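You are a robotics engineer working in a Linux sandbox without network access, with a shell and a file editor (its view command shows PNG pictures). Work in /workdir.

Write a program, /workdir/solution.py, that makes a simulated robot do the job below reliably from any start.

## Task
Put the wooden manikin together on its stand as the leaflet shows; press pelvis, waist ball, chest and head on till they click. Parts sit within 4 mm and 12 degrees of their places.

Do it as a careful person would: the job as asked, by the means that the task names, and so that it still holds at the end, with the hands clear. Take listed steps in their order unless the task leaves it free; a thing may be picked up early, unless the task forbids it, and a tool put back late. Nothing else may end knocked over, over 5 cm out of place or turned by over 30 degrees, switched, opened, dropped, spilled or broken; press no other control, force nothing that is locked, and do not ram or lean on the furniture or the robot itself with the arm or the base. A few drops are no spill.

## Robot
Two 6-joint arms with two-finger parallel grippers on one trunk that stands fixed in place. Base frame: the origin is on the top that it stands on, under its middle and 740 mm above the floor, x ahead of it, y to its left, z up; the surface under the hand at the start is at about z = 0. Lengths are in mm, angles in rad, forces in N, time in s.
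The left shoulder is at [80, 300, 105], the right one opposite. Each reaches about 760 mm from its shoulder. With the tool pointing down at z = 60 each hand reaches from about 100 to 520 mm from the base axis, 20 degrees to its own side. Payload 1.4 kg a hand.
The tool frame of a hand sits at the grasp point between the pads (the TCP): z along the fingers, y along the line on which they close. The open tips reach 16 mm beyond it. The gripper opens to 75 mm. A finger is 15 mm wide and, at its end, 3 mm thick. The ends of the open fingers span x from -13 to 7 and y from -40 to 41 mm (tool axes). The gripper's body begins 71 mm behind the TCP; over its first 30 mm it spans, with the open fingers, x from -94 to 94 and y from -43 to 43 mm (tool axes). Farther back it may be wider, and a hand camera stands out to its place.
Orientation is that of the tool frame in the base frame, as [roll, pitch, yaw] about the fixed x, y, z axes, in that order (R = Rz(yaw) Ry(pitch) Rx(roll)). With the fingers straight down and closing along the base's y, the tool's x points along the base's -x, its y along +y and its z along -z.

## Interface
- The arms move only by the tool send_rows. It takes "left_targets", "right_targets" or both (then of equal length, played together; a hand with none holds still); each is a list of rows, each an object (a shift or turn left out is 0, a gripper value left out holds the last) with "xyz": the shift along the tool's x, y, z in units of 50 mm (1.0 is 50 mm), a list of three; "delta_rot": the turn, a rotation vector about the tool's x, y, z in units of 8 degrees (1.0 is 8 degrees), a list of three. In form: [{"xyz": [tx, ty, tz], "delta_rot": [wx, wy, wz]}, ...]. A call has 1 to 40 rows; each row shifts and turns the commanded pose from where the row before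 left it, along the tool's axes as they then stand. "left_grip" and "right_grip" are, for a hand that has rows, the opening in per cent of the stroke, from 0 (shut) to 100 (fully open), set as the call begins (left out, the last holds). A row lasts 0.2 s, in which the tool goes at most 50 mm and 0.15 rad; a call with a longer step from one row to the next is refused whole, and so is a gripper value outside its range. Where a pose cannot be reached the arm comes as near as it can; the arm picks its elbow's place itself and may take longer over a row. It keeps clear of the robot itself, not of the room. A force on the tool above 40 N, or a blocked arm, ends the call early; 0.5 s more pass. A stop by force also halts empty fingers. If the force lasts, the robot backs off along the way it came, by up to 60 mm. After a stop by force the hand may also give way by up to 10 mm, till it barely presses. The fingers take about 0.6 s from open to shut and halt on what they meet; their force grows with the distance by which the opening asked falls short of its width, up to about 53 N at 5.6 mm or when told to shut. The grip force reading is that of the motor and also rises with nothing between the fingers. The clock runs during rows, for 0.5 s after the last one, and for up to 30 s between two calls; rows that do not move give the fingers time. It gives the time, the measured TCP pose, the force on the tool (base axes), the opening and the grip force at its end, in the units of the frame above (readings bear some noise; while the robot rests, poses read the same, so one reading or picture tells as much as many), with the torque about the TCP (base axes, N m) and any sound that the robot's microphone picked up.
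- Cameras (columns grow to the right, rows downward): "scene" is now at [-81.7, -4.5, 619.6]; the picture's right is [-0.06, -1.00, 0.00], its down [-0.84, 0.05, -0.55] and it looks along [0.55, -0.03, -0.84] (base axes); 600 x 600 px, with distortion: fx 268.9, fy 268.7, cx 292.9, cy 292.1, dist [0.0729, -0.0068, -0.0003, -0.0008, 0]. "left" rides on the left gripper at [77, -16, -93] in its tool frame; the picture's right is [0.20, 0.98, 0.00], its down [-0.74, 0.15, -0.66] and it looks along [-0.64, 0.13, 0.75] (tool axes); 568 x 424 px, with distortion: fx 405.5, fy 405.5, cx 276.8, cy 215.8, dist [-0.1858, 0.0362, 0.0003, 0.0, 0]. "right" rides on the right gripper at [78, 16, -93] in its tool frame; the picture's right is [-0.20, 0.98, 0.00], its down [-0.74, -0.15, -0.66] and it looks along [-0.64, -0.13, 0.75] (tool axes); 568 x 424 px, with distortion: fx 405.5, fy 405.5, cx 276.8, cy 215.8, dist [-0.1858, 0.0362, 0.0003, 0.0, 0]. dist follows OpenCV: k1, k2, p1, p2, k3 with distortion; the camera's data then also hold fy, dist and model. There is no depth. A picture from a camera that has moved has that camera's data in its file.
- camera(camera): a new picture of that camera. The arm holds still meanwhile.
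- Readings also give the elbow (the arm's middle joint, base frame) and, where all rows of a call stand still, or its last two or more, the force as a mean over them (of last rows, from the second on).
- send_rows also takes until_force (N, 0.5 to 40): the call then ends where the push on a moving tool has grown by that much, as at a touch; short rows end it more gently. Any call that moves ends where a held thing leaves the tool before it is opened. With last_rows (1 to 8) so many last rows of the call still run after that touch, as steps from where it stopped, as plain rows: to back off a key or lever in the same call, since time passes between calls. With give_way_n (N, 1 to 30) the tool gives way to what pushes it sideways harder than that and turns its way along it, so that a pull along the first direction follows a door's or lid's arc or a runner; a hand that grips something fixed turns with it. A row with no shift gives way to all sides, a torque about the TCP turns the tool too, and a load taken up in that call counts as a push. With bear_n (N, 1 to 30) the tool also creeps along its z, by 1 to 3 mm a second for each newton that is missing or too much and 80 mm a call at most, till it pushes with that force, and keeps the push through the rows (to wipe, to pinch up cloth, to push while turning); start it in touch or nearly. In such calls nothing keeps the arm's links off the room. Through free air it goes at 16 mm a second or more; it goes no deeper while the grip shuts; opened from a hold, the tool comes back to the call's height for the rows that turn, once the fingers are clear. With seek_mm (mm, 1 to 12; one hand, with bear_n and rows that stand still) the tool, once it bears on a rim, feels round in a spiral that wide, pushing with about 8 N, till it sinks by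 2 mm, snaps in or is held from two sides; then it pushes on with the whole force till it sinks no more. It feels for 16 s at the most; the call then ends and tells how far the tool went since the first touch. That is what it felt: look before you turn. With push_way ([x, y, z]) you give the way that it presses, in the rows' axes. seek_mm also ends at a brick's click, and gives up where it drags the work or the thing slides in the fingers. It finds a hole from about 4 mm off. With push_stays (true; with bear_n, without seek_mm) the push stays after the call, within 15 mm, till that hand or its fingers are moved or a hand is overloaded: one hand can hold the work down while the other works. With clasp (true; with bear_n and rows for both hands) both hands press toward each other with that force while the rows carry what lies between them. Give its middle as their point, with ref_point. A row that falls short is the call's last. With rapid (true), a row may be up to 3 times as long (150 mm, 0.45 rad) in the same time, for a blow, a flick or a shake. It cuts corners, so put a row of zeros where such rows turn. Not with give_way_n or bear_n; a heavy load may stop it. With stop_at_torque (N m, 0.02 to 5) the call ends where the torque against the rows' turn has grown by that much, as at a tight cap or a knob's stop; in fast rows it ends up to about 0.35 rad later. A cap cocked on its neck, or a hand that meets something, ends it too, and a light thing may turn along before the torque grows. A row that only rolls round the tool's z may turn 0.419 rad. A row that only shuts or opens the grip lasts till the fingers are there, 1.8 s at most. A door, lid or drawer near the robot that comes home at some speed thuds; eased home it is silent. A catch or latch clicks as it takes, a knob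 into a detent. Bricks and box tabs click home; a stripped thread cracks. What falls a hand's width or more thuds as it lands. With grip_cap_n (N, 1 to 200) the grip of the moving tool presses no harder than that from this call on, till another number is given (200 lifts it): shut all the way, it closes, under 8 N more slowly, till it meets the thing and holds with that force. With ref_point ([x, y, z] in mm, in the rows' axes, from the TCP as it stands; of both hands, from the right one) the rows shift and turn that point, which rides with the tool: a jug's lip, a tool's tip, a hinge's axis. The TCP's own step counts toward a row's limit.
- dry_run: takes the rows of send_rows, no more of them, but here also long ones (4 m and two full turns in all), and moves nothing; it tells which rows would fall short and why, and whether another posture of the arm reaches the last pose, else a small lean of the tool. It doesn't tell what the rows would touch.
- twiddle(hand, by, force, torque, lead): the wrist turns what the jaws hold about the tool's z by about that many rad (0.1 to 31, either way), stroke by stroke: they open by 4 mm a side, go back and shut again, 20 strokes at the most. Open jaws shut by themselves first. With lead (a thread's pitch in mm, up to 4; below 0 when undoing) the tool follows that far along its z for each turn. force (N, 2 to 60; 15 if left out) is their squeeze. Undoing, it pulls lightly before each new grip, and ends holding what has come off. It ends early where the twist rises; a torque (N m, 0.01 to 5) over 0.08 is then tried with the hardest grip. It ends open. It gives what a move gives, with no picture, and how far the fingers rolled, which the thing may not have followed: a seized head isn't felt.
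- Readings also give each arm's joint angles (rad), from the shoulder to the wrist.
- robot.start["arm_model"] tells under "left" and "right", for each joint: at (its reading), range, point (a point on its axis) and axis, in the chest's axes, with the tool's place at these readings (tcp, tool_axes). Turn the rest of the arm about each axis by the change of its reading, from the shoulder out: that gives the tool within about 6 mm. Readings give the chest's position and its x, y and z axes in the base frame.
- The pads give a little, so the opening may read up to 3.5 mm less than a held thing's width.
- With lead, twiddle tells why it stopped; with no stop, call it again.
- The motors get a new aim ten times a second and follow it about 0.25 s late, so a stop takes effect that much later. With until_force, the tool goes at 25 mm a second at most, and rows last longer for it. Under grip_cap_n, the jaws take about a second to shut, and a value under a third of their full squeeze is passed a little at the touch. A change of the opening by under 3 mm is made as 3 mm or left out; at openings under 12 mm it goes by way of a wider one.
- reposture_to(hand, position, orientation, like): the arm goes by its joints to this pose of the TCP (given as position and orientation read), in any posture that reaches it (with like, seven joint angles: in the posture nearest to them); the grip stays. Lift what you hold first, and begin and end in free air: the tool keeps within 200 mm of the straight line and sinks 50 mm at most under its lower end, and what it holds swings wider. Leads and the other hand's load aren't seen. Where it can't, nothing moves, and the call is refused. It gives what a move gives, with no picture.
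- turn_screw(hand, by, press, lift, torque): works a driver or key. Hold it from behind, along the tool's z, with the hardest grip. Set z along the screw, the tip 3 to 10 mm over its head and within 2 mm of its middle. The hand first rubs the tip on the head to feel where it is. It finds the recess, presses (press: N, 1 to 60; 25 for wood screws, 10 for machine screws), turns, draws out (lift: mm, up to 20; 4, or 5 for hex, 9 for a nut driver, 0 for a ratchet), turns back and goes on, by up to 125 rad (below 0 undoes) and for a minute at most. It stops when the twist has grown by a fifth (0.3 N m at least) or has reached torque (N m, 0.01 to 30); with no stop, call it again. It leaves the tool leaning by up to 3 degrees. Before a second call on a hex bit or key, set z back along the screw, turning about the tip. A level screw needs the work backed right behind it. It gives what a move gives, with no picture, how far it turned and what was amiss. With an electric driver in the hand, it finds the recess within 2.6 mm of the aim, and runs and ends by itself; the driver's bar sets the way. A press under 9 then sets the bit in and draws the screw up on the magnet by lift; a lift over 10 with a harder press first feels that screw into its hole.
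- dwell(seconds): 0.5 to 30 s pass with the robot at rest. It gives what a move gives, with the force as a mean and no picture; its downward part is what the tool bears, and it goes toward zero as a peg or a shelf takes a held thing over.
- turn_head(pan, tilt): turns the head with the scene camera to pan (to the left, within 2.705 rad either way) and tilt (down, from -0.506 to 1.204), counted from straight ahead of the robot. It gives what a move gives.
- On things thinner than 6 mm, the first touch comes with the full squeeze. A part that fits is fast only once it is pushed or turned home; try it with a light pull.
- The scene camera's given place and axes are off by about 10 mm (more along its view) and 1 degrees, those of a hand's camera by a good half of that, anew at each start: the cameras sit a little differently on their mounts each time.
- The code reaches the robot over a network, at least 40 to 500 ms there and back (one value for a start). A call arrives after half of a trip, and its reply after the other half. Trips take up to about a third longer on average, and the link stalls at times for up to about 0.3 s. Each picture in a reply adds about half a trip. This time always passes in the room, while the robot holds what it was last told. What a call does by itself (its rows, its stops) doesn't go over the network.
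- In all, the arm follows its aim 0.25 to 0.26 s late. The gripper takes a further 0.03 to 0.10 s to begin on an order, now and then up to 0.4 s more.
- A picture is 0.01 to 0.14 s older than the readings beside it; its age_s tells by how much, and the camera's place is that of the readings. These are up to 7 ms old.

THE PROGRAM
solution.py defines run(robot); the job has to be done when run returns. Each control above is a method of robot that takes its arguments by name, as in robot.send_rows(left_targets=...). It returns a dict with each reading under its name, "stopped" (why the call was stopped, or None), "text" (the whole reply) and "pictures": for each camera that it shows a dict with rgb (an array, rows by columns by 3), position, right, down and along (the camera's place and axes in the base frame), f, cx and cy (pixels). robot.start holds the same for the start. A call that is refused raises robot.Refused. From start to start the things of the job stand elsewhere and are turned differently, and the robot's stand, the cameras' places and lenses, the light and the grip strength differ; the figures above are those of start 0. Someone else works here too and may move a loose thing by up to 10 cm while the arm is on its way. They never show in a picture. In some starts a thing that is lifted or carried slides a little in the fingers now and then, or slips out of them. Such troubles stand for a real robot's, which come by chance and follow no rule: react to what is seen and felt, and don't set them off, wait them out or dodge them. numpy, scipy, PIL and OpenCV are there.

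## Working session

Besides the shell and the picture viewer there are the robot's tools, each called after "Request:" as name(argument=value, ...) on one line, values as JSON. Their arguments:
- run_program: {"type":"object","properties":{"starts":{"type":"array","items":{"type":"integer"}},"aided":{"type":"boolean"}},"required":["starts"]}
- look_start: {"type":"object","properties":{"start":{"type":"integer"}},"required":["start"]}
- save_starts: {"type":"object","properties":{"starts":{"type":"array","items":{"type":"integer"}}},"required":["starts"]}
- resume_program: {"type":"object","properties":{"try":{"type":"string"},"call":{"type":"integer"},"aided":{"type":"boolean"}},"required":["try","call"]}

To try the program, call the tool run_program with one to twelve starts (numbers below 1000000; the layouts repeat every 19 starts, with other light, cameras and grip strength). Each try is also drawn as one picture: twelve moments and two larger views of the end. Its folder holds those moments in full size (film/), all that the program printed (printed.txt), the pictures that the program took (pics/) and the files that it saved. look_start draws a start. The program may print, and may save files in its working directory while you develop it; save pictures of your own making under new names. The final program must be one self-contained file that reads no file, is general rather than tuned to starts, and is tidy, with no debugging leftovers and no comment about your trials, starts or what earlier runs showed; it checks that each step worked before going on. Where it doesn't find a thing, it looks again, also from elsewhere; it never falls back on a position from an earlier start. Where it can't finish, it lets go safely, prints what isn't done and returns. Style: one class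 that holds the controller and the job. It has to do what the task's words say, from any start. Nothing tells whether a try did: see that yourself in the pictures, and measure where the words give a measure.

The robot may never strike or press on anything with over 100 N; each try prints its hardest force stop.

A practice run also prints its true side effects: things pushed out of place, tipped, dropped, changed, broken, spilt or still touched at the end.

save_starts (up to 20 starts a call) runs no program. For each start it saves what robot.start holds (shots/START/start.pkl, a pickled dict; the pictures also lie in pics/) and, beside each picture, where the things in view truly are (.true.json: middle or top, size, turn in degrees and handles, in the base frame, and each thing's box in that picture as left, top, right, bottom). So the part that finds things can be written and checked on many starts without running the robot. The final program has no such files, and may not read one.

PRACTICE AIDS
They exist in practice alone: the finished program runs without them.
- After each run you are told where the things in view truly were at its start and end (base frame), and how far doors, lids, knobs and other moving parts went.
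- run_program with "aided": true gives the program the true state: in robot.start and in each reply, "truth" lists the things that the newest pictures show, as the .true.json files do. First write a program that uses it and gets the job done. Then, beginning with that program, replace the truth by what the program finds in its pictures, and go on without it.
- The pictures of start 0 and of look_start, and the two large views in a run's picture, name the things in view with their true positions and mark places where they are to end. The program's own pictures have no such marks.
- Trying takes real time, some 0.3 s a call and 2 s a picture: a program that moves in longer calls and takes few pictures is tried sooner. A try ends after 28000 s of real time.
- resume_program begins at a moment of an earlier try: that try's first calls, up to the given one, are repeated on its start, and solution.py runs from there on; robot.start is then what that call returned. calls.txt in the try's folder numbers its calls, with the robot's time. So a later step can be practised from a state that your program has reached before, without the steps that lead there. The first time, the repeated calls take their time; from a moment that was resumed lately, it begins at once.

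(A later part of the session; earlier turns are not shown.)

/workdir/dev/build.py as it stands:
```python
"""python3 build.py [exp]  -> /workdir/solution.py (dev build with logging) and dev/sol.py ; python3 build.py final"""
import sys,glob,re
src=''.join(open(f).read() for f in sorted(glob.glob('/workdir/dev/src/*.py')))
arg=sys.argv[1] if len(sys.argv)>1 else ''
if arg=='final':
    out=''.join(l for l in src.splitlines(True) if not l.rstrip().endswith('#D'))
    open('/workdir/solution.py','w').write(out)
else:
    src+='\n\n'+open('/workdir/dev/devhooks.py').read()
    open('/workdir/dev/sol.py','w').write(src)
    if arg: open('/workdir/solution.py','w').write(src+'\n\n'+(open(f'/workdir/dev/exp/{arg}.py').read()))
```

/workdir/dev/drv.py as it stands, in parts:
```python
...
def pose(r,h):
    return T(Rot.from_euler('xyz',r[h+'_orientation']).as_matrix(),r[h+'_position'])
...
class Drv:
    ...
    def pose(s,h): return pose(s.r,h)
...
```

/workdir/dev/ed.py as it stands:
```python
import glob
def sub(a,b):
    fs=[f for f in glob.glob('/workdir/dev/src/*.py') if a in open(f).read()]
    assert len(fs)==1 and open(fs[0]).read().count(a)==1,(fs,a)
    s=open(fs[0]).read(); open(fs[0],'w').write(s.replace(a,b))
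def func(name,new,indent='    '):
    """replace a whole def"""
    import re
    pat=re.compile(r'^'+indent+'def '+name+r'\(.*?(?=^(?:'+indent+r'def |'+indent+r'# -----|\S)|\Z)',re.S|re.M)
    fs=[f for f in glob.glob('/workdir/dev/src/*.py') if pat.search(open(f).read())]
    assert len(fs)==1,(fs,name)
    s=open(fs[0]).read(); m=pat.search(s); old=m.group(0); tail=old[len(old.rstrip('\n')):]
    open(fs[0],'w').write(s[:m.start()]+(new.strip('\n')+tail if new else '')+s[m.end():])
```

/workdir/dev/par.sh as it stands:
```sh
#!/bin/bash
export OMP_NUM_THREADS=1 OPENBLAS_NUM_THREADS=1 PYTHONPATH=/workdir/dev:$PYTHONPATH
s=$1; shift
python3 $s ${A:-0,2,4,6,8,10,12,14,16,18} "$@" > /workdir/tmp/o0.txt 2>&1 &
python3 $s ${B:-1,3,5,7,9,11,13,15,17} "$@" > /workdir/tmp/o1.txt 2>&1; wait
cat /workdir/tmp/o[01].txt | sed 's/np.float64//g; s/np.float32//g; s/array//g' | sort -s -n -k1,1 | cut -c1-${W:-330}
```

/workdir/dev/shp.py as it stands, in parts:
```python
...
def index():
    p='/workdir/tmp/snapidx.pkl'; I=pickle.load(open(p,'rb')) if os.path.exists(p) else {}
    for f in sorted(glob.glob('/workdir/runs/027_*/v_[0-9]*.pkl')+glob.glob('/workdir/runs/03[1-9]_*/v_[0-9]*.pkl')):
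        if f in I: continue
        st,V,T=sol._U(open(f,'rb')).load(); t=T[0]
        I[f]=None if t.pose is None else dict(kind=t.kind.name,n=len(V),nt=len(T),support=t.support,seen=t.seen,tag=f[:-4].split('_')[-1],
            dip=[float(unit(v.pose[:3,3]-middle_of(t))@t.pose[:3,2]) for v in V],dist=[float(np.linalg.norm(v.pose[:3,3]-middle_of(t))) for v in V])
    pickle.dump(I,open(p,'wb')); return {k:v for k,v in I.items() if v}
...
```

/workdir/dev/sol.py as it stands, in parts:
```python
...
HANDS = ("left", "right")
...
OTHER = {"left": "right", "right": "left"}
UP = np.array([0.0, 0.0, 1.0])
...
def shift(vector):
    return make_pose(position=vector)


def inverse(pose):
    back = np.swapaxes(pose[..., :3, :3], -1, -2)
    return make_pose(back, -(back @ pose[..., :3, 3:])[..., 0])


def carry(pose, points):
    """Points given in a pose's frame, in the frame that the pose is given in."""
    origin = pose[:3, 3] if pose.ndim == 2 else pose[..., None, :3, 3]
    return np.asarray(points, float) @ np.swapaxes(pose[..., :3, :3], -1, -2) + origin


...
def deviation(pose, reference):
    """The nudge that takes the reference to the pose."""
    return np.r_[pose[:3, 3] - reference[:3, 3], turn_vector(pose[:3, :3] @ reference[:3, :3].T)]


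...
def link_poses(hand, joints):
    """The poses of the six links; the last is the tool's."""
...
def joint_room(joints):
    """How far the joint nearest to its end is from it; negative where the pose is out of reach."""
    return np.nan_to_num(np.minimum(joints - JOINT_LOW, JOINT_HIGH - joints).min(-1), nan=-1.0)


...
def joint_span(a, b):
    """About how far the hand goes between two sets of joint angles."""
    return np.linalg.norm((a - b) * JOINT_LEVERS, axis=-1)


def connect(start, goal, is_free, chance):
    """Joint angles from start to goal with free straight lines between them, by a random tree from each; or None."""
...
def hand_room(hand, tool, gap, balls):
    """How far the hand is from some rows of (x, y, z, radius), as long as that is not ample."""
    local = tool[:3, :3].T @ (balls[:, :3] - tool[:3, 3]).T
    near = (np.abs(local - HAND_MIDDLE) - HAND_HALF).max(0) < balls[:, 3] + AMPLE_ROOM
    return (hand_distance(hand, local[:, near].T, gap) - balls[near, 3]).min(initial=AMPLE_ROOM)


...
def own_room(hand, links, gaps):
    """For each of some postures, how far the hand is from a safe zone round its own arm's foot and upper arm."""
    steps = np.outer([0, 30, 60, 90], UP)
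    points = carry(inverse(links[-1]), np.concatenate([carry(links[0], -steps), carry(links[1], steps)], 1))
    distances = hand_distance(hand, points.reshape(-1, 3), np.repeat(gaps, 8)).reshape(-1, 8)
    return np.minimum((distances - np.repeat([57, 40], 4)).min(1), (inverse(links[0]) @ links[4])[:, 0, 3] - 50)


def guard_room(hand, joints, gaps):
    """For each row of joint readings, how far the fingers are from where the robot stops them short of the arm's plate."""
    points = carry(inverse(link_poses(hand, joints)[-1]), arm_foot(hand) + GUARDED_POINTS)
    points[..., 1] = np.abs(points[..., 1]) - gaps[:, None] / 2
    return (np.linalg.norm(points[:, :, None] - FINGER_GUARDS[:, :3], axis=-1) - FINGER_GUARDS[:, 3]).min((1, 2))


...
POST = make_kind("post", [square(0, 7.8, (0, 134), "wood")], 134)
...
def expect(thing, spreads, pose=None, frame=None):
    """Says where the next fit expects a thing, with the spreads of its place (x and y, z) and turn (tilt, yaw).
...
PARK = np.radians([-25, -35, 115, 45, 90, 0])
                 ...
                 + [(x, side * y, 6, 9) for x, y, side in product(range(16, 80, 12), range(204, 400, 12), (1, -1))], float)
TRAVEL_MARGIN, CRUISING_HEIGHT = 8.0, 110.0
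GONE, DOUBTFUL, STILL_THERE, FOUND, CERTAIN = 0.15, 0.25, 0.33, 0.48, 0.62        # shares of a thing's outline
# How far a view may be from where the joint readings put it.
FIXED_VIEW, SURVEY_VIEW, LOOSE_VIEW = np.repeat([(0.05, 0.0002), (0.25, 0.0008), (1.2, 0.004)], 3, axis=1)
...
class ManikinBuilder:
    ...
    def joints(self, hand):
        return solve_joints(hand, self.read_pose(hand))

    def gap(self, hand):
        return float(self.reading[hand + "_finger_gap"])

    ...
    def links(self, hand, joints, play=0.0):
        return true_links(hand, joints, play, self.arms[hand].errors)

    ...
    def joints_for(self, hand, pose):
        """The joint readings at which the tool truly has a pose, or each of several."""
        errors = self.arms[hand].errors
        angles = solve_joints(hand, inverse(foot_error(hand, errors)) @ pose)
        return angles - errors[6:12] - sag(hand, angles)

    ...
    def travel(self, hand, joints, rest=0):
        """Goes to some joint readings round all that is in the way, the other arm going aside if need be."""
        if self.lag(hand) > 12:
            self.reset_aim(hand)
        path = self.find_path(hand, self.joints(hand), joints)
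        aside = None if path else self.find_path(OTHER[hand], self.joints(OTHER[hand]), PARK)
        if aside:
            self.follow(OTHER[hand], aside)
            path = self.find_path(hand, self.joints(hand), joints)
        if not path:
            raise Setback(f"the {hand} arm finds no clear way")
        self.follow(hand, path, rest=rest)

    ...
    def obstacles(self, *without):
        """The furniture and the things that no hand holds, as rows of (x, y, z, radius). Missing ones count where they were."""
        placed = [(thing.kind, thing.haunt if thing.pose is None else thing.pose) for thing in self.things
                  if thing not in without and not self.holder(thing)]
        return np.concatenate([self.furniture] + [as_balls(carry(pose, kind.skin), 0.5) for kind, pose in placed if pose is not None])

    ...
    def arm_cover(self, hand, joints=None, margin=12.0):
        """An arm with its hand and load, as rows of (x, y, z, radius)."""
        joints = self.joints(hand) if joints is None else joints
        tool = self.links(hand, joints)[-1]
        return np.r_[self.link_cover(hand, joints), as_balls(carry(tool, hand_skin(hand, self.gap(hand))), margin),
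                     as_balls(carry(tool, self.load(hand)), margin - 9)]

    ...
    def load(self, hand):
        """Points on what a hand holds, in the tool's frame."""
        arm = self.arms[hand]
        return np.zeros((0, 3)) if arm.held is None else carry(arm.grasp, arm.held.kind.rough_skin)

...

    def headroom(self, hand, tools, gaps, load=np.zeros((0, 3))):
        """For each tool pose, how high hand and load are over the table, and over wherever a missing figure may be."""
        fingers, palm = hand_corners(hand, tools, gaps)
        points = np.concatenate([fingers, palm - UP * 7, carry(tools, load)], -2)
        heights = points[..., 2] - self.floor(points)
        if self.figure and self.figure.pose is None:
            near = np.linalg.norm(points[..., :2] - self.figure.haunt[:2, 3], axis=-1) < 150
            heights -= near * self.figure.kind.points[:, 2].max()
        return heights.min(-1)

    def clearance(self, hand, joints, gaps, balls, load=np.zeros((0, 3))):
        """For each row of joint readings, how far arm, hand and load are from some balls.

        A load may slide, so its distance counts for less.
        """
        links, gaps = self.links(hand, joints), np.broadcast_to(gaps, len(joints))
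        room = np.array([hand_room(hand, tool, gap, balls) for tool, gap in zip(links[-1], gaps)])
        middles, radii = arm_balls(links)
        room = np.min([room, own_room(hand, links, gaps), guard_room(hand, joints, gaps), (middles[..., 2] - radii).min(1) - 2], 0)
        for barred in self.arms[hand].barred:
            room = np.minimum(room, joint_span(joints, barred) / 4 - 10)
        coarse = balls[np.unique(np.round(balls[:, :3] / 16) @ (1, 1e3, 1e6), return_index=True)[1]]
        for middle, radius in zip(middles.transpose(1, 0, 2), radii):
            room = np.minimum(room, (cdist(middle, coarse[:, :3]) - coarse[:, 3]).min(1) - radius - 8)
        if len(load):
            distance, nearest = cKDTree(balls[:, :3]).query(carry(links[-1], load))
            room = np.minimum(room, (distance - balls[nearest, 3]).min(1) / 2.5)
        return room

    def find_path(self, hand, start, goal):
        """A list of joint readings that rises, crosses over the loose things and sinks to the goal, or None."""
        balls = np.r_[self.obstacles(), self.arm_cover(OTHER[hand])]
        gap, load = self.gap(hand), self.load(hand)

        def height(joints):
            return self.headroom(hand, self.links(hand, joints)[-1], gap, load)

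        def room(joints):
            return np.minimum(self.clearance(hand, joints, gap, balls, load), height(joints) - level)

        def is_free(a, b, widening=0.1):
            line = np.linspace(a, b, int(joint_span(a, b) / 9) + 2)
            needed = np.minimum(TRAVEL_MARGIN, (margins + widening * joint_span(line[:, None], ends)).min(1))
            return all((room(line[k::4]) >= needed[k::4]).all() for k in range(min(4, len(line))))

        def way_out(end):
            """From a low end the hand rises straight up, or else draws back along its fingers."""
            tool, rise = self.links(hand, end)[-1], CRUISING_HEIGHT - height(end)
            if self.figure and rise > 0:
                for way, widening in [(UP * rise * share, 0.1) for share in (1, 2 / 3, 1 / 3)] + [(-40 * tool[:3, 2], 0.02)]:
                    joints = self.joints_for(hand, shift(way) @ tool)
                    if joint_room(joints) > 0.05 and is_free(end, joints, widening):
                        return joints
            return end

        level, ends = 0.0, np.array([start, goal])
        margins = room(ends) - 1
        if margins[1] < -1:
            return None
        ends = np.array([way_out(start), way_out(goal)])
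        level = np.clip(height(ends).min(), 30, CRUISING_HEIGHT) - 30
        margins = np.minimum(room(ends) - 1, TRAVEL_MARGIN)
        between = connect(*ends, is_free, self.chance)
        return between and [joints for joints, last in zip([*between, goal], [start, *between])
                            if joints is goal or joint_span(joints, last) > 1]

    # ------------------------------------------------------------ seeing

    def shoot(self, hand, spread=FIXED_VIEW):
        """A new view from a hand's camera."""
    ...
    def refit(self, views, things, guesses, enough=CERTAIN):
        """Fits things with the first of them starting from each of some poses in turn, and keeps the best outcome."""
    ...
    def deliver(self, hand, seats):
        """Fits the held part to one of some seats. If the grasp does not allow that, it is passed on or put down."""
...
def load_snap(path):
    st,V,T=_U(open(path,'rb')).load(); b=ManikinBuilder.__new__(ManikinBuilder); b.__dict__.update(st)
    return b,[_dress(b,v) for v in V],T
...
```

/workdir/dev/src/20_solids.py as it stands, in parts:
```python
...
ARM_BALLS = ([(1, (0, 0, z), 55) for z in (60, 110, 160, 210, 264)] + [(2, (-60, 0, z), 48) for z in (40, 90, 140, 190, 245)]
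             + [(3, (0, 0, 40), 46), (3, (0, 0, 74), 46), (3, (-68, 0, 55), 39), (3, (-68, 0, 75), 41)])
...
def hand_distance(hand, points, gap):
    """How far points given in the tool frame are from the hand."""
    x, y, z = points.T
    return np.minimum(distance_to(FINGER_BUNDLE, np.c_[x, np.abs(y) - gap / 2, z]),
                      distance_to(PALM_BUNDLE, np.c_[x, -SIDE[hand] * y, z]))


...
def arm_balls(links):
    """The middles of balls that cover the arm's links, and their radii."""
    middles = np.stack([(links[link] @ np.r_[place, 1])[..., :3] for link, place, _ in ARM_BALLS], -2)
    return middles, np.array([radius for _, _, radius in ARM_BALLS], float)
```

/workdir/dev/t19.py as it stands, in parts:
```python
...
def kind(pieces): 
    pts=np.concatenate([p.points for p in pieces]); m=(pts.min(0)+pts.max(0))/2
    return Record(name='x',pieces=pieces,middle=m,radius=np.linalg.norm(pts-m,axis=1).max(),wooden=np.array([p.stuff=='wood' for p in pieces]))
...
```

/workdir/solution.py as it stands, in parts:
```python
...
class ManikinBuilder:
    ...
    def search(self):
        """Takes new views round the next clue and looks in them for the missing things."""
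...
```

```bash
cd /workdir/dev && cat > t84.py <<'EOF'
from t30 import *
np.set_printoptions(precision=0,suppress=True,linewidth=220)
NEW=list(sol.ARM_BALLS); OLD=NEW[:-2]+[(3,(-42,0,74),44)]
sol.ARM_BALLS[:]=OLD
b,_=load('/workdir/runs/053_start40/ck_0548.pkl'); P=carry(b.figure.pose,b.figure.kind.skin)
b.lag=lambda h:0
def follow(h,path,step=28,rest=0):
    print(h,np.degrees([b.joints(h)]+path)); last=b.joints(h)
    if h=='right':
      sol.ARM_BALLS[:]=NEW
      for q in path:
        for x in np.linspace(last,q,13)[1:]:
            L=b.links(h,x); m,r=arm_balls(L); D=cdist(m,P); k=(D.min(1)-r).argmin(); p=P[D[k].argmin()]
            loc=carry(inverse(L[-1]),P); hd=hand_distance(h,loc,30)
            if min((D.min(1)-r)[k],hd.min())<25: print(np.degrees(x),k,round((D.min(1)-r)[k]),p,carry(inverse(L[3]),p),'hand',round(hd.min()),loc[hd.argmin()])
        last=q
      raise SystemExit
    T=link_poses(h,path[-1])[-1]; b.reading[h+'_position']=T[:3,3]; b.reading[h+'_orientation']=Rotation.from_matrix(T[:3,:3]).as_euler('xyz')
b.follow=follow
b.deliver('right',[b.seats[-1]])
EOF
./r t84.py
```

```text
left [[ 63. -23. 118.  50.  78. -95.]
 [ 38. -33. 117.  48.  82. -48.]
 [-25. -35. 115.  45.  90.   0.]
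 [-25. -35. 115.  45.  90.   0.]]
right [[ 68. -17. 141.  26. 113.  34.]
 [ 68. -21. 119.  50. 112.  34.]
 [ 67. -14. 119.  56. 117. -27.]
 [ 65.  -5. 118.  62. 133. -93.]
 [ 65.   1. 131.  43. 133. -93.]]
[ 68. -18. 137.  30. 113.  34.] 13 57 [254. -10. 258.] [-133.  -71.   94.] hand 23 [-124.   -7.  -42.]
[ 68. -18. 135.  32. 113.  34.] 13 56 [254. -10. 258.] [-129.  -70.  101.] hand 20 [-120.   -6.  -38.]
[ 68. -18. 134.  34. 113.  34.] 13 55 [254. -10. 262.] [-125.  -71.  104.] hand 20 [-121.   -7.  -39.]
[ 68. -19. 132.  36. 113.  34.] 13 55 [254. -10. 262.] [-121.  -70.  112.] hand 21 [-122.   -5.  -37.]
[ 68. -19. 130.  38. 113.  34.] 13 56 [255. -13. 264.] [-116.  -72.  117.] hand 21 [-122.   -9.  -37.]
[ 68. -19. 128.  40. 113.  34.] 13 57 [254.  -7. 270.] [-120.  -69.  122.] hand 20 [-121.   -5.  -38.]
[ 68. -19. 126.  42. 113.  34.] 13 60 [254.  -7. 271.] [-118.  -69.  129.] hand 21 [-122.   -4.  -38.]
[ 68. -20. 125.  44. 112.  34.] 13 63 [254.  -7. 271.] [-114.  -69.  137.] hand 23 [-123.   -0.  -35.]
[ 68. -20. 123.  46. 112.  34.] 13 67 [254.  -7. 271.] [-112.  -69.  146.] hand 24 [-124.   -4.  -34.]
[ 68. -20. 121.  48. 112.  34.] 13 71 [264. -31. 277.] [-95. -87. 141.] hand 24 [-125.    2.  -36.]
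[ 68. -21. 119.  50. 112.  34.] 13 76 [264. -31. 277.] [-93. -87. 150.] hand 25 [-126.    6.  -33.]
[ 68. -20. 119.  51. 113.  29.] 13 73 [264. -31. 277.] [-94. -86. 146.] hand 24 [-125.   -4.  -35.]
[ 68. -20. 119.  51. 113.  24.] 13 71 [264. -31. 277.] [-95. -85. 143.] hand 24 [-125.   -6.  -34.]
[ 68. -19. 119.  52. 114.  19.] 13 69 [264. -31. 277.] [-96. -84. 139.] hand 22 [-123.  -19.  -36.]
[ 68. -19. 119.  52. 114.  14.] 13 66 [254.  -7. 271.] [-111.  -65.  148.] hand 22 [-123.  -25.  -39.]
[ 67. -18. 119.  53. 114.   9.] 13 63 [254.  -7. 271.] [-112.  -65.  144.] hand 19 [-120.  -31.  -39.]
[ 67. -18. 119.  53. 115.   4.] 13 60 [254.  -7. 271.] [-113.  -64.  140.] hand 17 [-118.  -37.  -42.]
[ 67. -17. 119.  54. 115.  -1.] 13 58 [254.  -7. 271.] [-113.  -63.  136.] hand 15 [-116.  -45.  -44.]
[ 67. -17. 119.  54. 115.  -6.] 13 55 [254.  -7. 271.] [-114.  -62.  132.] hand 12 [-113.  -51.  -47.]
[ 67. -16. 119.  55. 116. -12.] 13 53 [254.  -7. 271.] [-114.  -62.  129.] hand 8 [-109.  -55.  -50.]
[ 67. -15. 119.  55. 116. -17.] 13 50 [254.  -7. 271.] [-115.  -61.  125.] hand 10 [-108.  -58.  -52.]
[ 67. -15. 119.  56. 116. -22.] 13 48 [254.  -7. 271.] [-115.  -60.  121.] hand 11 [-101.  -59.  -47.]
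[ 67. -14. 119.  56. 117. -27.] 13 46 [254.  -7. 271.] [-115.  -59.  117.] hand 13 [-98. -61. -45.]
[ 66. -14. 118.  57. 118. -32.] 13 43 [254.  -7. 271.] [-115.  -59.  112.] hand 14 [-90. -62. -44.]
[ 66. -13. 118.  57. 120. -38.] 13 40 [254.  -7. 271.] [-115.  -58.  106.] hand 15 [-86. -63. -43.]
[ 66. -12. 118.  58. 121. -43.] 13 37 [254.  -7. 270.] [-114.  -57.  103.] hand 16 [-81. -64. -43.]
[ 66. -11. 118.  58. 122. -49.] 13 34 [254.  -7. 270.] [-114.  -56.   97.] hand 17 [-118.  -64.  -41.]
[ 66. -11. 118.  59. 124. -54.] 13 32 [252.  -4. 266.] [-114.  -52.   96.] hand 18 [-75. -66. -40.]
[ 66. -10. 118.  59. 125. -60.] 13 29 [252.  -4. 266.] [-113.  -51.   91.] hand 19 [-71. -67. -39.]
[ 66.  -9. 118.  60. 126. -65.] 13 27 [252.  -4. 266.] [-113.  -51.   86.] hand 20 [-65. -67. -38.]
[ 66.  -8. 118.  60. 128. -71.] 13 25 [252.  -5. 261.] [-110.  -50.   85.] hand 18 [-64. -66. -40.]
[ 65.  -8. 118.  61. 129. -77.] 13 23 [252.  -5. 261.] [-109.  -50.   80.] hand 19 [-60. -67. -41.]
[ 65.  -7. 118.  61. 130. -82.] 13 22 [252.  -5. 261.] [-107.  -49.   75.] hand 20 [-59. -68. -39.]
[ 65.  -6. 118.  62. 132. -88.] 13 21 [253.  -6. 258.] [-105.  -49.   73.] hand 21 [-51. -69. -39.]
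[ 65.  -5. 118.  62. 133. -93.] 13 19 [252.  -4. 254.] [-106.  -47.   72.] hand 22 [ -8. -75. -88.]
[ 65.  -5. 119.  60. 133. -93.] 13 19 [252.  -3. 250.] [-106.  -46.   70.] hand 20 [ -8. -72. -85.]
[ 65.  -4. 120.  59. 133. -93.] 13 20 [252.  -0. 246.] [-107.  -45.   66.] hand 19 [ -9. -70. -83.]
[ 65.  -4. 121.  57. 133. -93.] 12 20 [252.  -4. 254.] [-104.  -47.   51.] hand 19 [-10. -69. -82.]
[ 65.  -3. 122.  56. 133. -93.] 12 20 [252.  -3. 250.] [-104.  -47.   49.] hand 19 [ -5. -69. -85.]
[ 65.  -3. 124.  54. 133. -93.] 12 21 [252.  -0. 246.] [-106.  -46.   46.] hand 18 [-19. -67. -77.]
[ 65.  -2. 125.  52. 133. -93.] 12 23 [254.  -3. 238.] [-104.  -49.   47.] hand 16 [-15. -67. -82.]
[ 65.  -2. 126.  51. 133. -93.] 13 21 [253.  -3. 184.] [-103.  -47.   94.] hand 17 [-11. -67. -81.]
[ 65.  -1. 127.  49. 133. -93.] 13 19 [253.  -3. 184.] [-104.  -47.   88.] hand 16 [ -8. -67. -82.]
[ 65.  -1. 128.  47. 133. -93.] 13 19 [252.  -3. 179.] [-104.  -46.   86.] hand 18 [ -8. -68. -84.]
[ 65.  -0. 129.  46. 133. -93.] 13 18 [252.  -3. 179.] [-105.  -46.   80.] hand 20 [ -0. -68. -92.]
[ 65.   0. 130.  44. 133. -93.] 13 18 [252.  -3. 173.] [-105.  -46.   79.] hand 21 [  4. -69. -97.]
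[ 65.   1. 131.  43. 133. -93.] 13 19 [252.  -3. 173.] [-106.  -46.   72.] hand 22 [   9.  -70. -102.]
```

```bash
cd /workdir/dev && ls ../runs/053_start40 | grep -E "^v_(05[2-7]|search)" | tr '\n' ' '; cat > t85.py <<'EOF'
from t30 import *
np.set_printoptions(precision=1,suppress=True,linewidth=220)
ims=[]
for f in ('v_search482','v_search509','v_search537','v_0540_re','v_0551_held','v_0557_re','v_0561_re','v_0569_held'):
    b,V,T=load_snap(f'/workdir/runs/053_start40/{f}.pkl')
    p0=b.figure.pose.copy(); expect(b.figure,(5,1,0.01,0.1),p0); b.refit(V,[b.figure],[p0])
    print(f,deviation(b.figure.pose,p0)*[1,1,1,57,57,57],round(b.figure.support,2),b.figure.seen)
EOF
./r t85.py
```

```text
v_0520_held.pkl v_0540_re.pkl v_0543_close.pkl v_0551_held.pkl v_0557_re.pkl v_0561_re.pkl v_0566_close.pkl v_0569_held.pkl v_0574_held.pkl v_search459.pkl v_search482.pkl v_search509.pkl v_search537.pkl v_search588.pkl v_search482 [ 0.8  0.6 -0.  -0.   0.  -0.9] 0.29 10
v_search509 [ 3.2 -2.  -1.  -0.2  0.1  1.5] 0.65 243
v_search537 [ 2.5 -0.9 -0.2 -0.2  0.  -0.3] 0.65 1742
v_0540_re [ 2.3  0.1  0.8 -0.  -0.3 -1. ] 0.77 162
v_0551_held [ 0.2  1.6  0.  -0.   0.   1. ] 0.04 61
v_0557_re [ 1.7 -0.4 -0.1 -0.   0.   1.5] 0.04 95
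v_0561_re [-0.5  0.5 -0.   0.   0.   0.2] 0.01 32
v_0569_held [0. 0. 0. 0. 0. 0.] 0.0 0
```

```bash
cd /workdir/dev && cat > t84.py <<'EOF'
from t30 import *
np.set_printoptions(precision=0,suppress=True,linewidth=220)
NEW=list(sol.ARM_BALLS); OLD=NEW[:-2]+[(3,(-42,0,74),44)]
sol.ARM_BALLS[:]=OLD
b,_=load('/workdir/runs/053_start40/ck_0548.pkl'); F=carry(b.figure.pose,b.figure.kind.skin)
O=np.concatenate([carry(t.pose,t.kind.skin) for t in b.things if t.kind is POST])
b.lag=lambda h:0
print(b.figure.pose[:3,3],[t.pose[:3,3] for t in b.things if t.kind is POST])
def follow(h,path,step=28,rest=0):
    print(h); last=b.joints(h); P=F if h=='left' else O
    sol.ARM_BALLS[:]=NEW
    for q in path:
        for x in np.linspace(last,q,7)[1:]:
            L=b.links(h,x); m,r=arm_balls(L); D=cdist(m,P); k=(D.min(1)-r).argmin(); p=P[D[k].argmin()]
            loc=carry(inverse(L[-1]),P); hd=hand_distance(h,loc,b.gap(h))
            if min((D.min(1)-r)[k],hd.min())<45: print(np.degrees(x),k,round((D.min(1)-r)[k]),p,carry(inverse(L[3]),p),'hand',round(hd.min()),loc[hd.argmin()])
        last=q
    sol.ARM_BALLS[:]=OLD
    if h=='right': raise SystemExit
    T=link_poses(h,path[-1])[-1]; b.reading[h+'_position']=T[:3,3]; b.reading[h+'_orientation']=Rotation.from_matrix(T[:3,:3]).as_euler('xyz')
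b.follow=follow
b.deliver('right',[b.seats[-1]])
EOF
./r t84.py; sed -n '544,552p' ../runs/053_start40/calls.txt; ls ../runs/053_start40/film
```

```text
[270.  12.   8.] [array([362., 247.,   9.]), array([ 358., -213.,    9.])]
left
[ 59. -24. 118.  49.  78. -87.] 13 76 [265.  56. 278.] [-70.  58. 177.] hand 5 [10. 45. 21.]
[ 55. -26. 118.  49.  79. -79.] 13 79 [265.  56. 278.] [-70.  35. 190.] hand -2 [  6.  46. -18.]
[ 50. -28. 118.  49.  80. -71.] 13 87 [266.  59. 278.] [-67.  14. 202.] hand -2 [-16.  39.   0.]
[ 46. -29. 118.  49.  81. -64.] 13 98 [266.  59. 278.] [-64. -10. 214.] hand 8 [-63.  58. -26.]
[ 42. -31. 117.  48.  81. -56.] 13 112 [268.  60. 277.] [-59. -32. 224.] hand 30 [-88.  37. -13.]
right
544 1311.7 s send_rows
545 1313.1 s send_rows
546 1315.3 s dwell
547 1316.3 s reposture_to
548 1318.1 s dwell
549 1329.5 s send_rows
550 1337.6 s send_rows
551 1337.9 s camera
552 1340.1 s send_rows
00_0s.png
01_39s.png
02_78s.png
03_150s.png
04_223s.png
05_329s.png
06_469s.png
07_655s.png
08_913s.png
09_1101s.png
10_1291s.png
11_1509s.png
```

```bash
cd /workdir/dev && cp sol.py /workdir/tmp/sol_old.py && python3 - <<'EOF'
from ed import *
func('clearance','''    def rooms(self, hand, joints, gaps, groups, load):
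        """For each row of joint readings, a row of distances that are all to be kept.

        They are from the robot itself, from the table and from where the arm has been stopped, and those of hand,
        arm and load from each group of balls. A load may slide, so its distance counts for less.
        """
        links, gaps = self.links(hand, joints), np.broadcast_to(gaps, len(joints))
        middles, radii = arm_balls(links)
        rooms = [own_room(hand, links, gaps), guard_room(hand, joints, gaps), (middles[..., 2] - radii).min(1) - 2]
        rooms += [joint_span(joints, barred) / 4 - 10 for barred in self.arms[hand].barred]
        for balls in filter(len, groups):
            coarse = balls[np.unique(np.round(balls[:, :3] / 16) @ (1, 1e3, 1e6), return_index=True)[1]]
            rooms.append([hand_room(hand, tool, gap, balls) for tool, gap in zip(links[-1], gaps)])
            rooms.append(np.min([(cdist(middle, coarse[:, :3]) - coarse[:, 3]).min(1) - radius - 8
                                 for middle, radius in zip(middles.transpose(1, 0, 2), radii)], 0))
            if len(load):
                distance, nearest = cKDTree(balls[:, :3]).query(carry(links[-1], load))
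                rooms.append((distance - balls[nearest, 3]).min(1) / 2.5)
        return np.transpose(rooms)

    def clearance(self, hand, joints, gaps, balls, load=NO_LOAD):
        """For each row of joint readings, how much room arm, hand and load have among some balls."""
        return self.rooms(hand, joints, gaps, [balls], load).min(1)
''')
func('find_path','''    def find_path(self, hand, start, goal):
        """A list of joint readings that rises, crosses over the loose things and sinks to the goal, or None."""
        groups = [*np.split(self.obstacles(), [len(self.furniture)]), self.arm_cover(OTHER[hand])]
        gap, load = self.gap(hand), self.load(hand)

        def height(joints):
            return self.headroom(hand, self.links(hand, joints)[-1], gap, load)

        def rooms(joints):
            return np.c_[self.rooms(hand, joints, gap, groups, load), height(joints) - level]

        def margins_at(joints):
            """Less room will do near a tight end, but being too near one thing is no reason to touch another."""
            there = rooms(joints)
            return np.maximum(there.min(1, keepdims=True), np.minimum(there, there / 3)) - 1

        def is_free(a, b, widening=0.1):
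            line = np.linspace(a, b, int(joint_span(a, b) / 9) + 2)
            spans = joint_span(line[:, None], ends)[..., None]
            needed = np.minimum(TRAVEL_MARGIN, (margins + widening * spans).min(1))
            return all((rooms(line[k::4]) >= needed[k::4]).all() for k in range(min(4, len(line))))

        def way_out(end):
            """From a low end the hand rises straight up, or else draws back along its fingers."""
            tool, rise = self.links(hand, end)[-1], CRUISING_HEIGHT - height(end)
            ways = [(UP * rise * share, 0.1) for share in (1, 2 / 3, 1 / 3)] + [(-40 * tool[:3, 2], 0.02)]
            for way, widening in ways if self.figure and rise > 0 else ():
                joints = self.joints_for(hand, shift(way) @ tool)
                if joint_room(joints) > 0.05 and is_free(end, joints, widening):
                    return joints
            return end

        level, ends = 0.0, np.array([start, goal])
        margins = margins_at(ends)
        if margins[1].min() < -1:
            return None
        ends = np.array([way_out(start), way_out(goal)])
        level = np.clip(height(ends).min(), 30, CRUISING_HEIGHT) - 30
        margins = margins_at(ends)
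        between = connect(*ends, is_free, self.chance)
        return between and [joints for joints, last in zip([*between, goal], [start, *between])
                            if joints is goal or joint_span(joints, last) > 1]
''')
sub("gaps, load=np.zeros((0, 3))):","gaps, load=NO_LOAD):")
sub("return np.zeros((0, 3)) if arm.held is None","return NO_LOAD if arm.held is None")
sub("TRAVEL_MARGIN, CRUISING_HEIGHT = 8.0, 110.0\n","TRAVEL_MARGIN, CRUISING_HEIGHT = 8.0, 110.0\nNO_LOAD = np.zeros((0, 3))\n")
EOF
python3 build.py main; cat > t86.py <<'EOF'
from t30 import *
import re,textwrap
src=open('/workdir/tmp/sol_old.py').read(); i=src.index('    def find_path'); j=src.index('    # ----',i)
ns=dict(vars(sol)); exec(textwrap.dedent(src[i:j]),ns); old=ns['find_path']
def worst(b,h,path):
    P=b.obstacles()[len(b.furniture):]; last=b.joints(h); out=[]
    for q in path: out.append(np.linspace(last,q,int(joint_span(last,q)/5)+2)); last=q
    Q=np.concatenate(out); r=b.rooms(h,Q,b.gap(h),[P],NO_LOAD)[:,-2:].min(1); return round(r[0]),round(r.min())
for run in sys.argv[1].split(','):
    n=0; T=np.zeros(2)
    for f in sorted(glob.glob(f'/workdir/runs/{run}/ck_*.pkl'))[1:]:
        b,_=load(f)
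        for h in HANDS:
            res=[]
            for k,fn in enumerate((old,ManikinBuilder.find_path)):
                b.chance=np.random.default_rng(1); t0=time.time(); p=fn(b,h,b.joints(h),PARK); T[k]+=time.time()-t0; res.append(p and worst(b,h,p))
            n+=1
            if not all(res) or any(r[1]<min(r[0]-2,6) for r in res): print(run,f[-8:-4],h,res,flush=True)
    print(run,n,T.round())
EOF
A=053_start40,053_start59,049_start60 B=053_start73,050_start66,053_start75 ./par.sh t86.py
```

```text
049_start60 0120 left [None, None]
049_start60 0120 right [(12, 2), (12, 9)]
049_start60 70 [16. 20.]
050_start66 76 [23. 28.]
053_start40 0125 left [(11, 1), (11, 8)]
053_start40 0125 right [None, None]
053_start40 0548 left [(12, 0), (12, 12)]
053_start40 0548 right [(12, 2), (12, 12)]
053_start40 76 [28. 33.]
053_start59 0509 left [(12, -3), (12, 8)]
053_start59 0509 right [(12, 12), None]
053_start59 60 [21. 27.]
053_start73 76 [18. 21.]
053_start75 72 [13. 11.]
```

```bash
cd /workdir/dev && python3 build.py final && cd .. && python3 - <<'EOF'
import re,ast,collections
s=open('solution.py').read(); L=s.splitlines()
print(len(L),'lines')
for i,l in enumerate(L,1):
    if len(l)>120: print(i,len(l),l)
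t=ast.parse(s); words=collections.Counter(re.findall(r'[A-Za-z_]\w*',s))
names=set()
for n in ast.walk(t):
    if isinstance(n,ast.FunctionDef): names.add(n.name)
    if isinstance(n,ast.Name) and isinstance(n.ctx,ast.Store): names.add(n.id)
    if isinstance(n,ast.keyword) and n.arg: names.add(n.arg)
    if isinstance(n,ast.alias): names.add(n.asname or n.name)
print([n for n in names if words[n]<2])
# unused locals / args
for f in ast.walk(t):
    if isinstance(f,ast.FunctionDef):
        st={n.id for n in ast.walk(f) if isinstance(n,ast.Name) and isinstance(n.ctx,ast.Store)}|{a.arg for a in f.args.args}
        ld={n.id for n in ast.walk(f) if isinstance(n,ast.Name) and isinstance(n.ctx,ast.Load)}
        if st-ld-{'_'}: print(f.name,st-ld-{'_'})
print([ (i,l) for i,l in enumerate(L,1) if re.search(r'\blog\(|snap\(|#D|keep_survey|checkpoint',l) and 'np.log' not in l])
print(len(re.findall(r'\n\n\n\n',s)))
EOF
```

```text
2332 lines
102 121 JOINT_HIGH = np.array([2.0, 2.059, 3.054, 1.536, 3.107, 2.059])  # the first joint is not to take the arm behind the mast
257 122     return solid([corner for face in np.eye(3) for corner in product(*ends + np.outer(1 - face, (bevel, -bevel)))], stuff)
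324 125 ARM_BALLS = ([(1, (0, 0, z), 55) for z in (60, 110, 160, 210, 264)] + [(2, (-60, 0, z), 48) for z in (40, 90, 140, 190, 245)]
382 123     """For each row of joint readings, how far the fingers are from where the robot stops them short of the arm's plate."""
410 129     return loft([(base + 0.05, radius), (base + PEG_LENGTH - 1, radius), (base + PEG_LENGTH, radius - 0.7)], "steel", corners=16)
423 128     return solid([(way * (end - radius + (radius - bevel) * np.cos(a)), side * (9.3 - radius + (radius - bevel) * np.sin(a)), z)
431 121             ball(-54.5, 6.4, -58.5, -50.5, "wood"), wood([-57.5, -70.8, -84.2, -97.5], [5.8, 6.8, 5.2, 4.2], corners=20),
484 141                   core=core, skin=fine, rough_skin=skin(pieces, 9), grasps=make_grasps(skin(pieces, 2.5) if lines else fine, sum(lines, [])))
515 124            across((0, 11, 14.85), 29.7, MAKESHIFT, slopes=ENDWISE), across((0, 0, 37.5), 4.6, MAKESHIFT, ALL_ROUND[:12:2])])
524 127               peg(51.9), hole(), *(square(y, 3.1, (51.9, 52), "hole") for y in (ARM_SPREAD, -ARM_SPREAD))], 52.2, 2, tight=2.5,
537 124     lines=[across((0, 6, 3.5), 12.4, 0.2, (90, -90)), across((0, 0, 0), 18.6, -0.2, FORE_AND_AFT[4:-4], (0, 12, -12), LIMB),
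740 121     return ((by_camera.T @ by_camera - eased @ shared.T).toarray(), by_camera.T @ weighed.ravel() - eased @ pull.ravel(),
853 121 WOOD_BOUNDS = np.array([[-3, 63, 6, -10.2], [-70, 94, 4.6, -6.1], [40, 18, 1.4, -2.4], [-55, 26, -0.8, 9.6]], np.float32)
917 128     i, j = np.unravel_index(ndimage.correlate(dark, (radius < 58) - 1.0 * ((radius > 62) & (radius < 72))).argmax(), dark.shape)
944 123                  + [(x, side * y, 6, 9) for x, y, side in product(range(16, 80, 12), range(204, 400, 12), (1, -1))], float)
980 125         self.arms = {hand: Record(errors=np.zeros(ERROR_COUNT), play=np.zeros(6), trim=np.zeros(3), aim=self.read_pose(hand),
981 128                                   mount=None, held=None, grasp=None, pinched=None, width=0.0, purpose=None, barred=[], tried=[])
1038 121             if self.reading["stopped"] or "out of reach" in self.reading["text"] or not arm.held and self.lag(hand) > 35:
1147 128         """The furniture and the things that no hand holds, as rows of (x, y, z, radius). Missing ones count where they were."""
1150 134         return np.concatenate([self.furniture] + [as_balls(carry(pose, kind.skin), 0.5) for kind, pose in placed if pose is not None])
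1389 126         self.refit(views, [thing], [pose, *shift(about(2, np.arange(6 * free) * np.pi / 3)[..., 0] * 7) @ pose], FOUND + 0.05)
1396 125         """The filled seats on which some views that are fitted to the figure show no part, less those that a click locks."""
1462 123         posts = [make_thing(POST, between @ make_pose(about(2, half), (0, y, 0))) for y, half in ((229, 0), (-229, np.pi))]
1476 128         self.board = make_pose(about(2, np.arctan2(*((left - right) * (-1, 1)))), (*(left + right) / 2, 0)) @ shift((35, -5, 0))
1485 122         ys = np.concatenate([carry(inverse(self.board) @ thing.pose, thing.kind.rough_skin)[:, 1] for thing in self.things
1510 126                 placed = [(piece, thing.pose) for thing in explained for piece in thing.kind.pieces if piece.stuff != "black"]
1583 123         self.refit(views, [figure], figure.pose @ make_pose(about(2, np.radians([0, 15, -15, 30, -30, 50, -50, 70, -70]))))
1637 121         return sum(2 * np.exp(-(np.nan_to_num(joint_span(joints, tried)) / 120) ** 2) for tried in self.arms[hand].tried)
1693 122         return {hand: np.min([self.grasp_costs(hand, thing.kind, goal, FITTING, balls=balls).min(1) for goal in goals], 0)
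1700 122         return Record(cost=totals.min(), hand=HANDS[side], thing=thing, purpose=purpose, width=kind.grasps.widths[number],
1734 134         tools = make_pose(Rotation.random(12000, self.chance).as_matrix(), self.chance.uniform(MEETING_LOW, MEETING_HIGH, (12000, 3)))
1745 132                         and self.clearance(giver, giving, OPEN_GAP, balls, carry(inverse(grasps[i[k]]), kind.rough_skin)).min() > 10
1767 136             plans += [self.plan_handover(thing, hand, grasps, kind.grasps.widths.repeat(len(kind.spins)), taking[hand].ravel(), fitting)
1772 126         """Random tool poses with the fingertips low behind a thing, at each stage of a stroke, and how far aside each begins.
1780 136         tips = tips + np.outer([0, 0.3, 0.6, 1], stroke)[:, None] + np.outer([1, 0.7, -0.7, -0.7], aside)[..., None] * np.cross(way, UP)
1799 132             cost = min(self.grasp_costs(hand, kind, pose, SQUEEZING, kind.grasps.worth >= MAKESHIFT, balls).min() for hand in HANDS)
1809 126                 plans.append(Record(cost=costs.min(), hand=hand, thing=thing, tools=stages[:, costs.argmin()], stroke=stroke))
1866 121         """Which of some poses suits the held part as it lies in the fingers: its number, spun form and cost, or None."""
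1873 131         return Record(number=number, pose=goals[number] @ kind.spins[spin], cost=costs.min()) if np.isfinite(costs.min()) else None
1887 126         """Of some posts for a camera, the cheap ones that have room and a clear sight of a point: their numbers and costs."""
1889 131         keep = keep[self.clearance(hand, joints[keep], OPEN_GAP, balls, self.load(hand)) >= AMPLE_ROOM][:50] if len(keep) else keep
1912 127         keep = self.best_posts(hand, point, joints, eyes, costs, balls, hand_screens(other, other_tool, self.gap(other), PALM))
1916 125         """A hand, its joint readings and its camera's place for a view of a point from above, unlike some earlier places."""
1934 123         return [self.shoot(hand)] + ([self.shoot(OTHER[hand], LOOSE_VIEW)] if self.arms[OTHER[hand]].held is thing else [])
1937 121         """Looks at a thing from close by and shuts the fingers on it. Gives False if it is not where the plan has it."""
2048 141         layers = [points[np.abs(points[:, 2] - height) <= 2.5] @ arm.grasp[:3, :3].T for height in np.unique(5 * np.round(points[:, 2] / 5))]
2110 123         """Lowers the held part in steps that keep it over its seat, stirring where it sticks. Gives whether it went on."""
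2160 125         roomy = (joint_room(over) > 0.08) & (self.clearance(hand, np.nan_to_num(over), self.gap(hand), self.obstacles()) > 3)
2161 142         stages = [over[np.nonzero(roomy)[0].max(initial=0)], *self.joints_for(hand, np.array([tool, self.standing_off(hand, tool, FITTING)]))]
2235 132                       for number, thing in enumerate(loose) if thing.kind.name not in (kind.name, ARM.name) and thing.stopovers < 2)
2257 121             plan = self.plan_handover(part, hand, inverse(arm.grasp)[None], [self.gap(hand) + 1.5], np.zeros(1), fitting)
2310 130         undone = [seat.name + (" is not on" if seat.pose is None else " has not clicked") for seat in self.seats if not seat.fast]
['directed', 'run', 'default', 'orientation', 'indexing', 'identity', 'returnPoints', 'contrastThreshold', 'borderMode', 'return_inverse', '__init__', 'nfeatures']
on_table {'self'}
camera_equations {'miss'}
plan_direct {'self'}
[]
0
```

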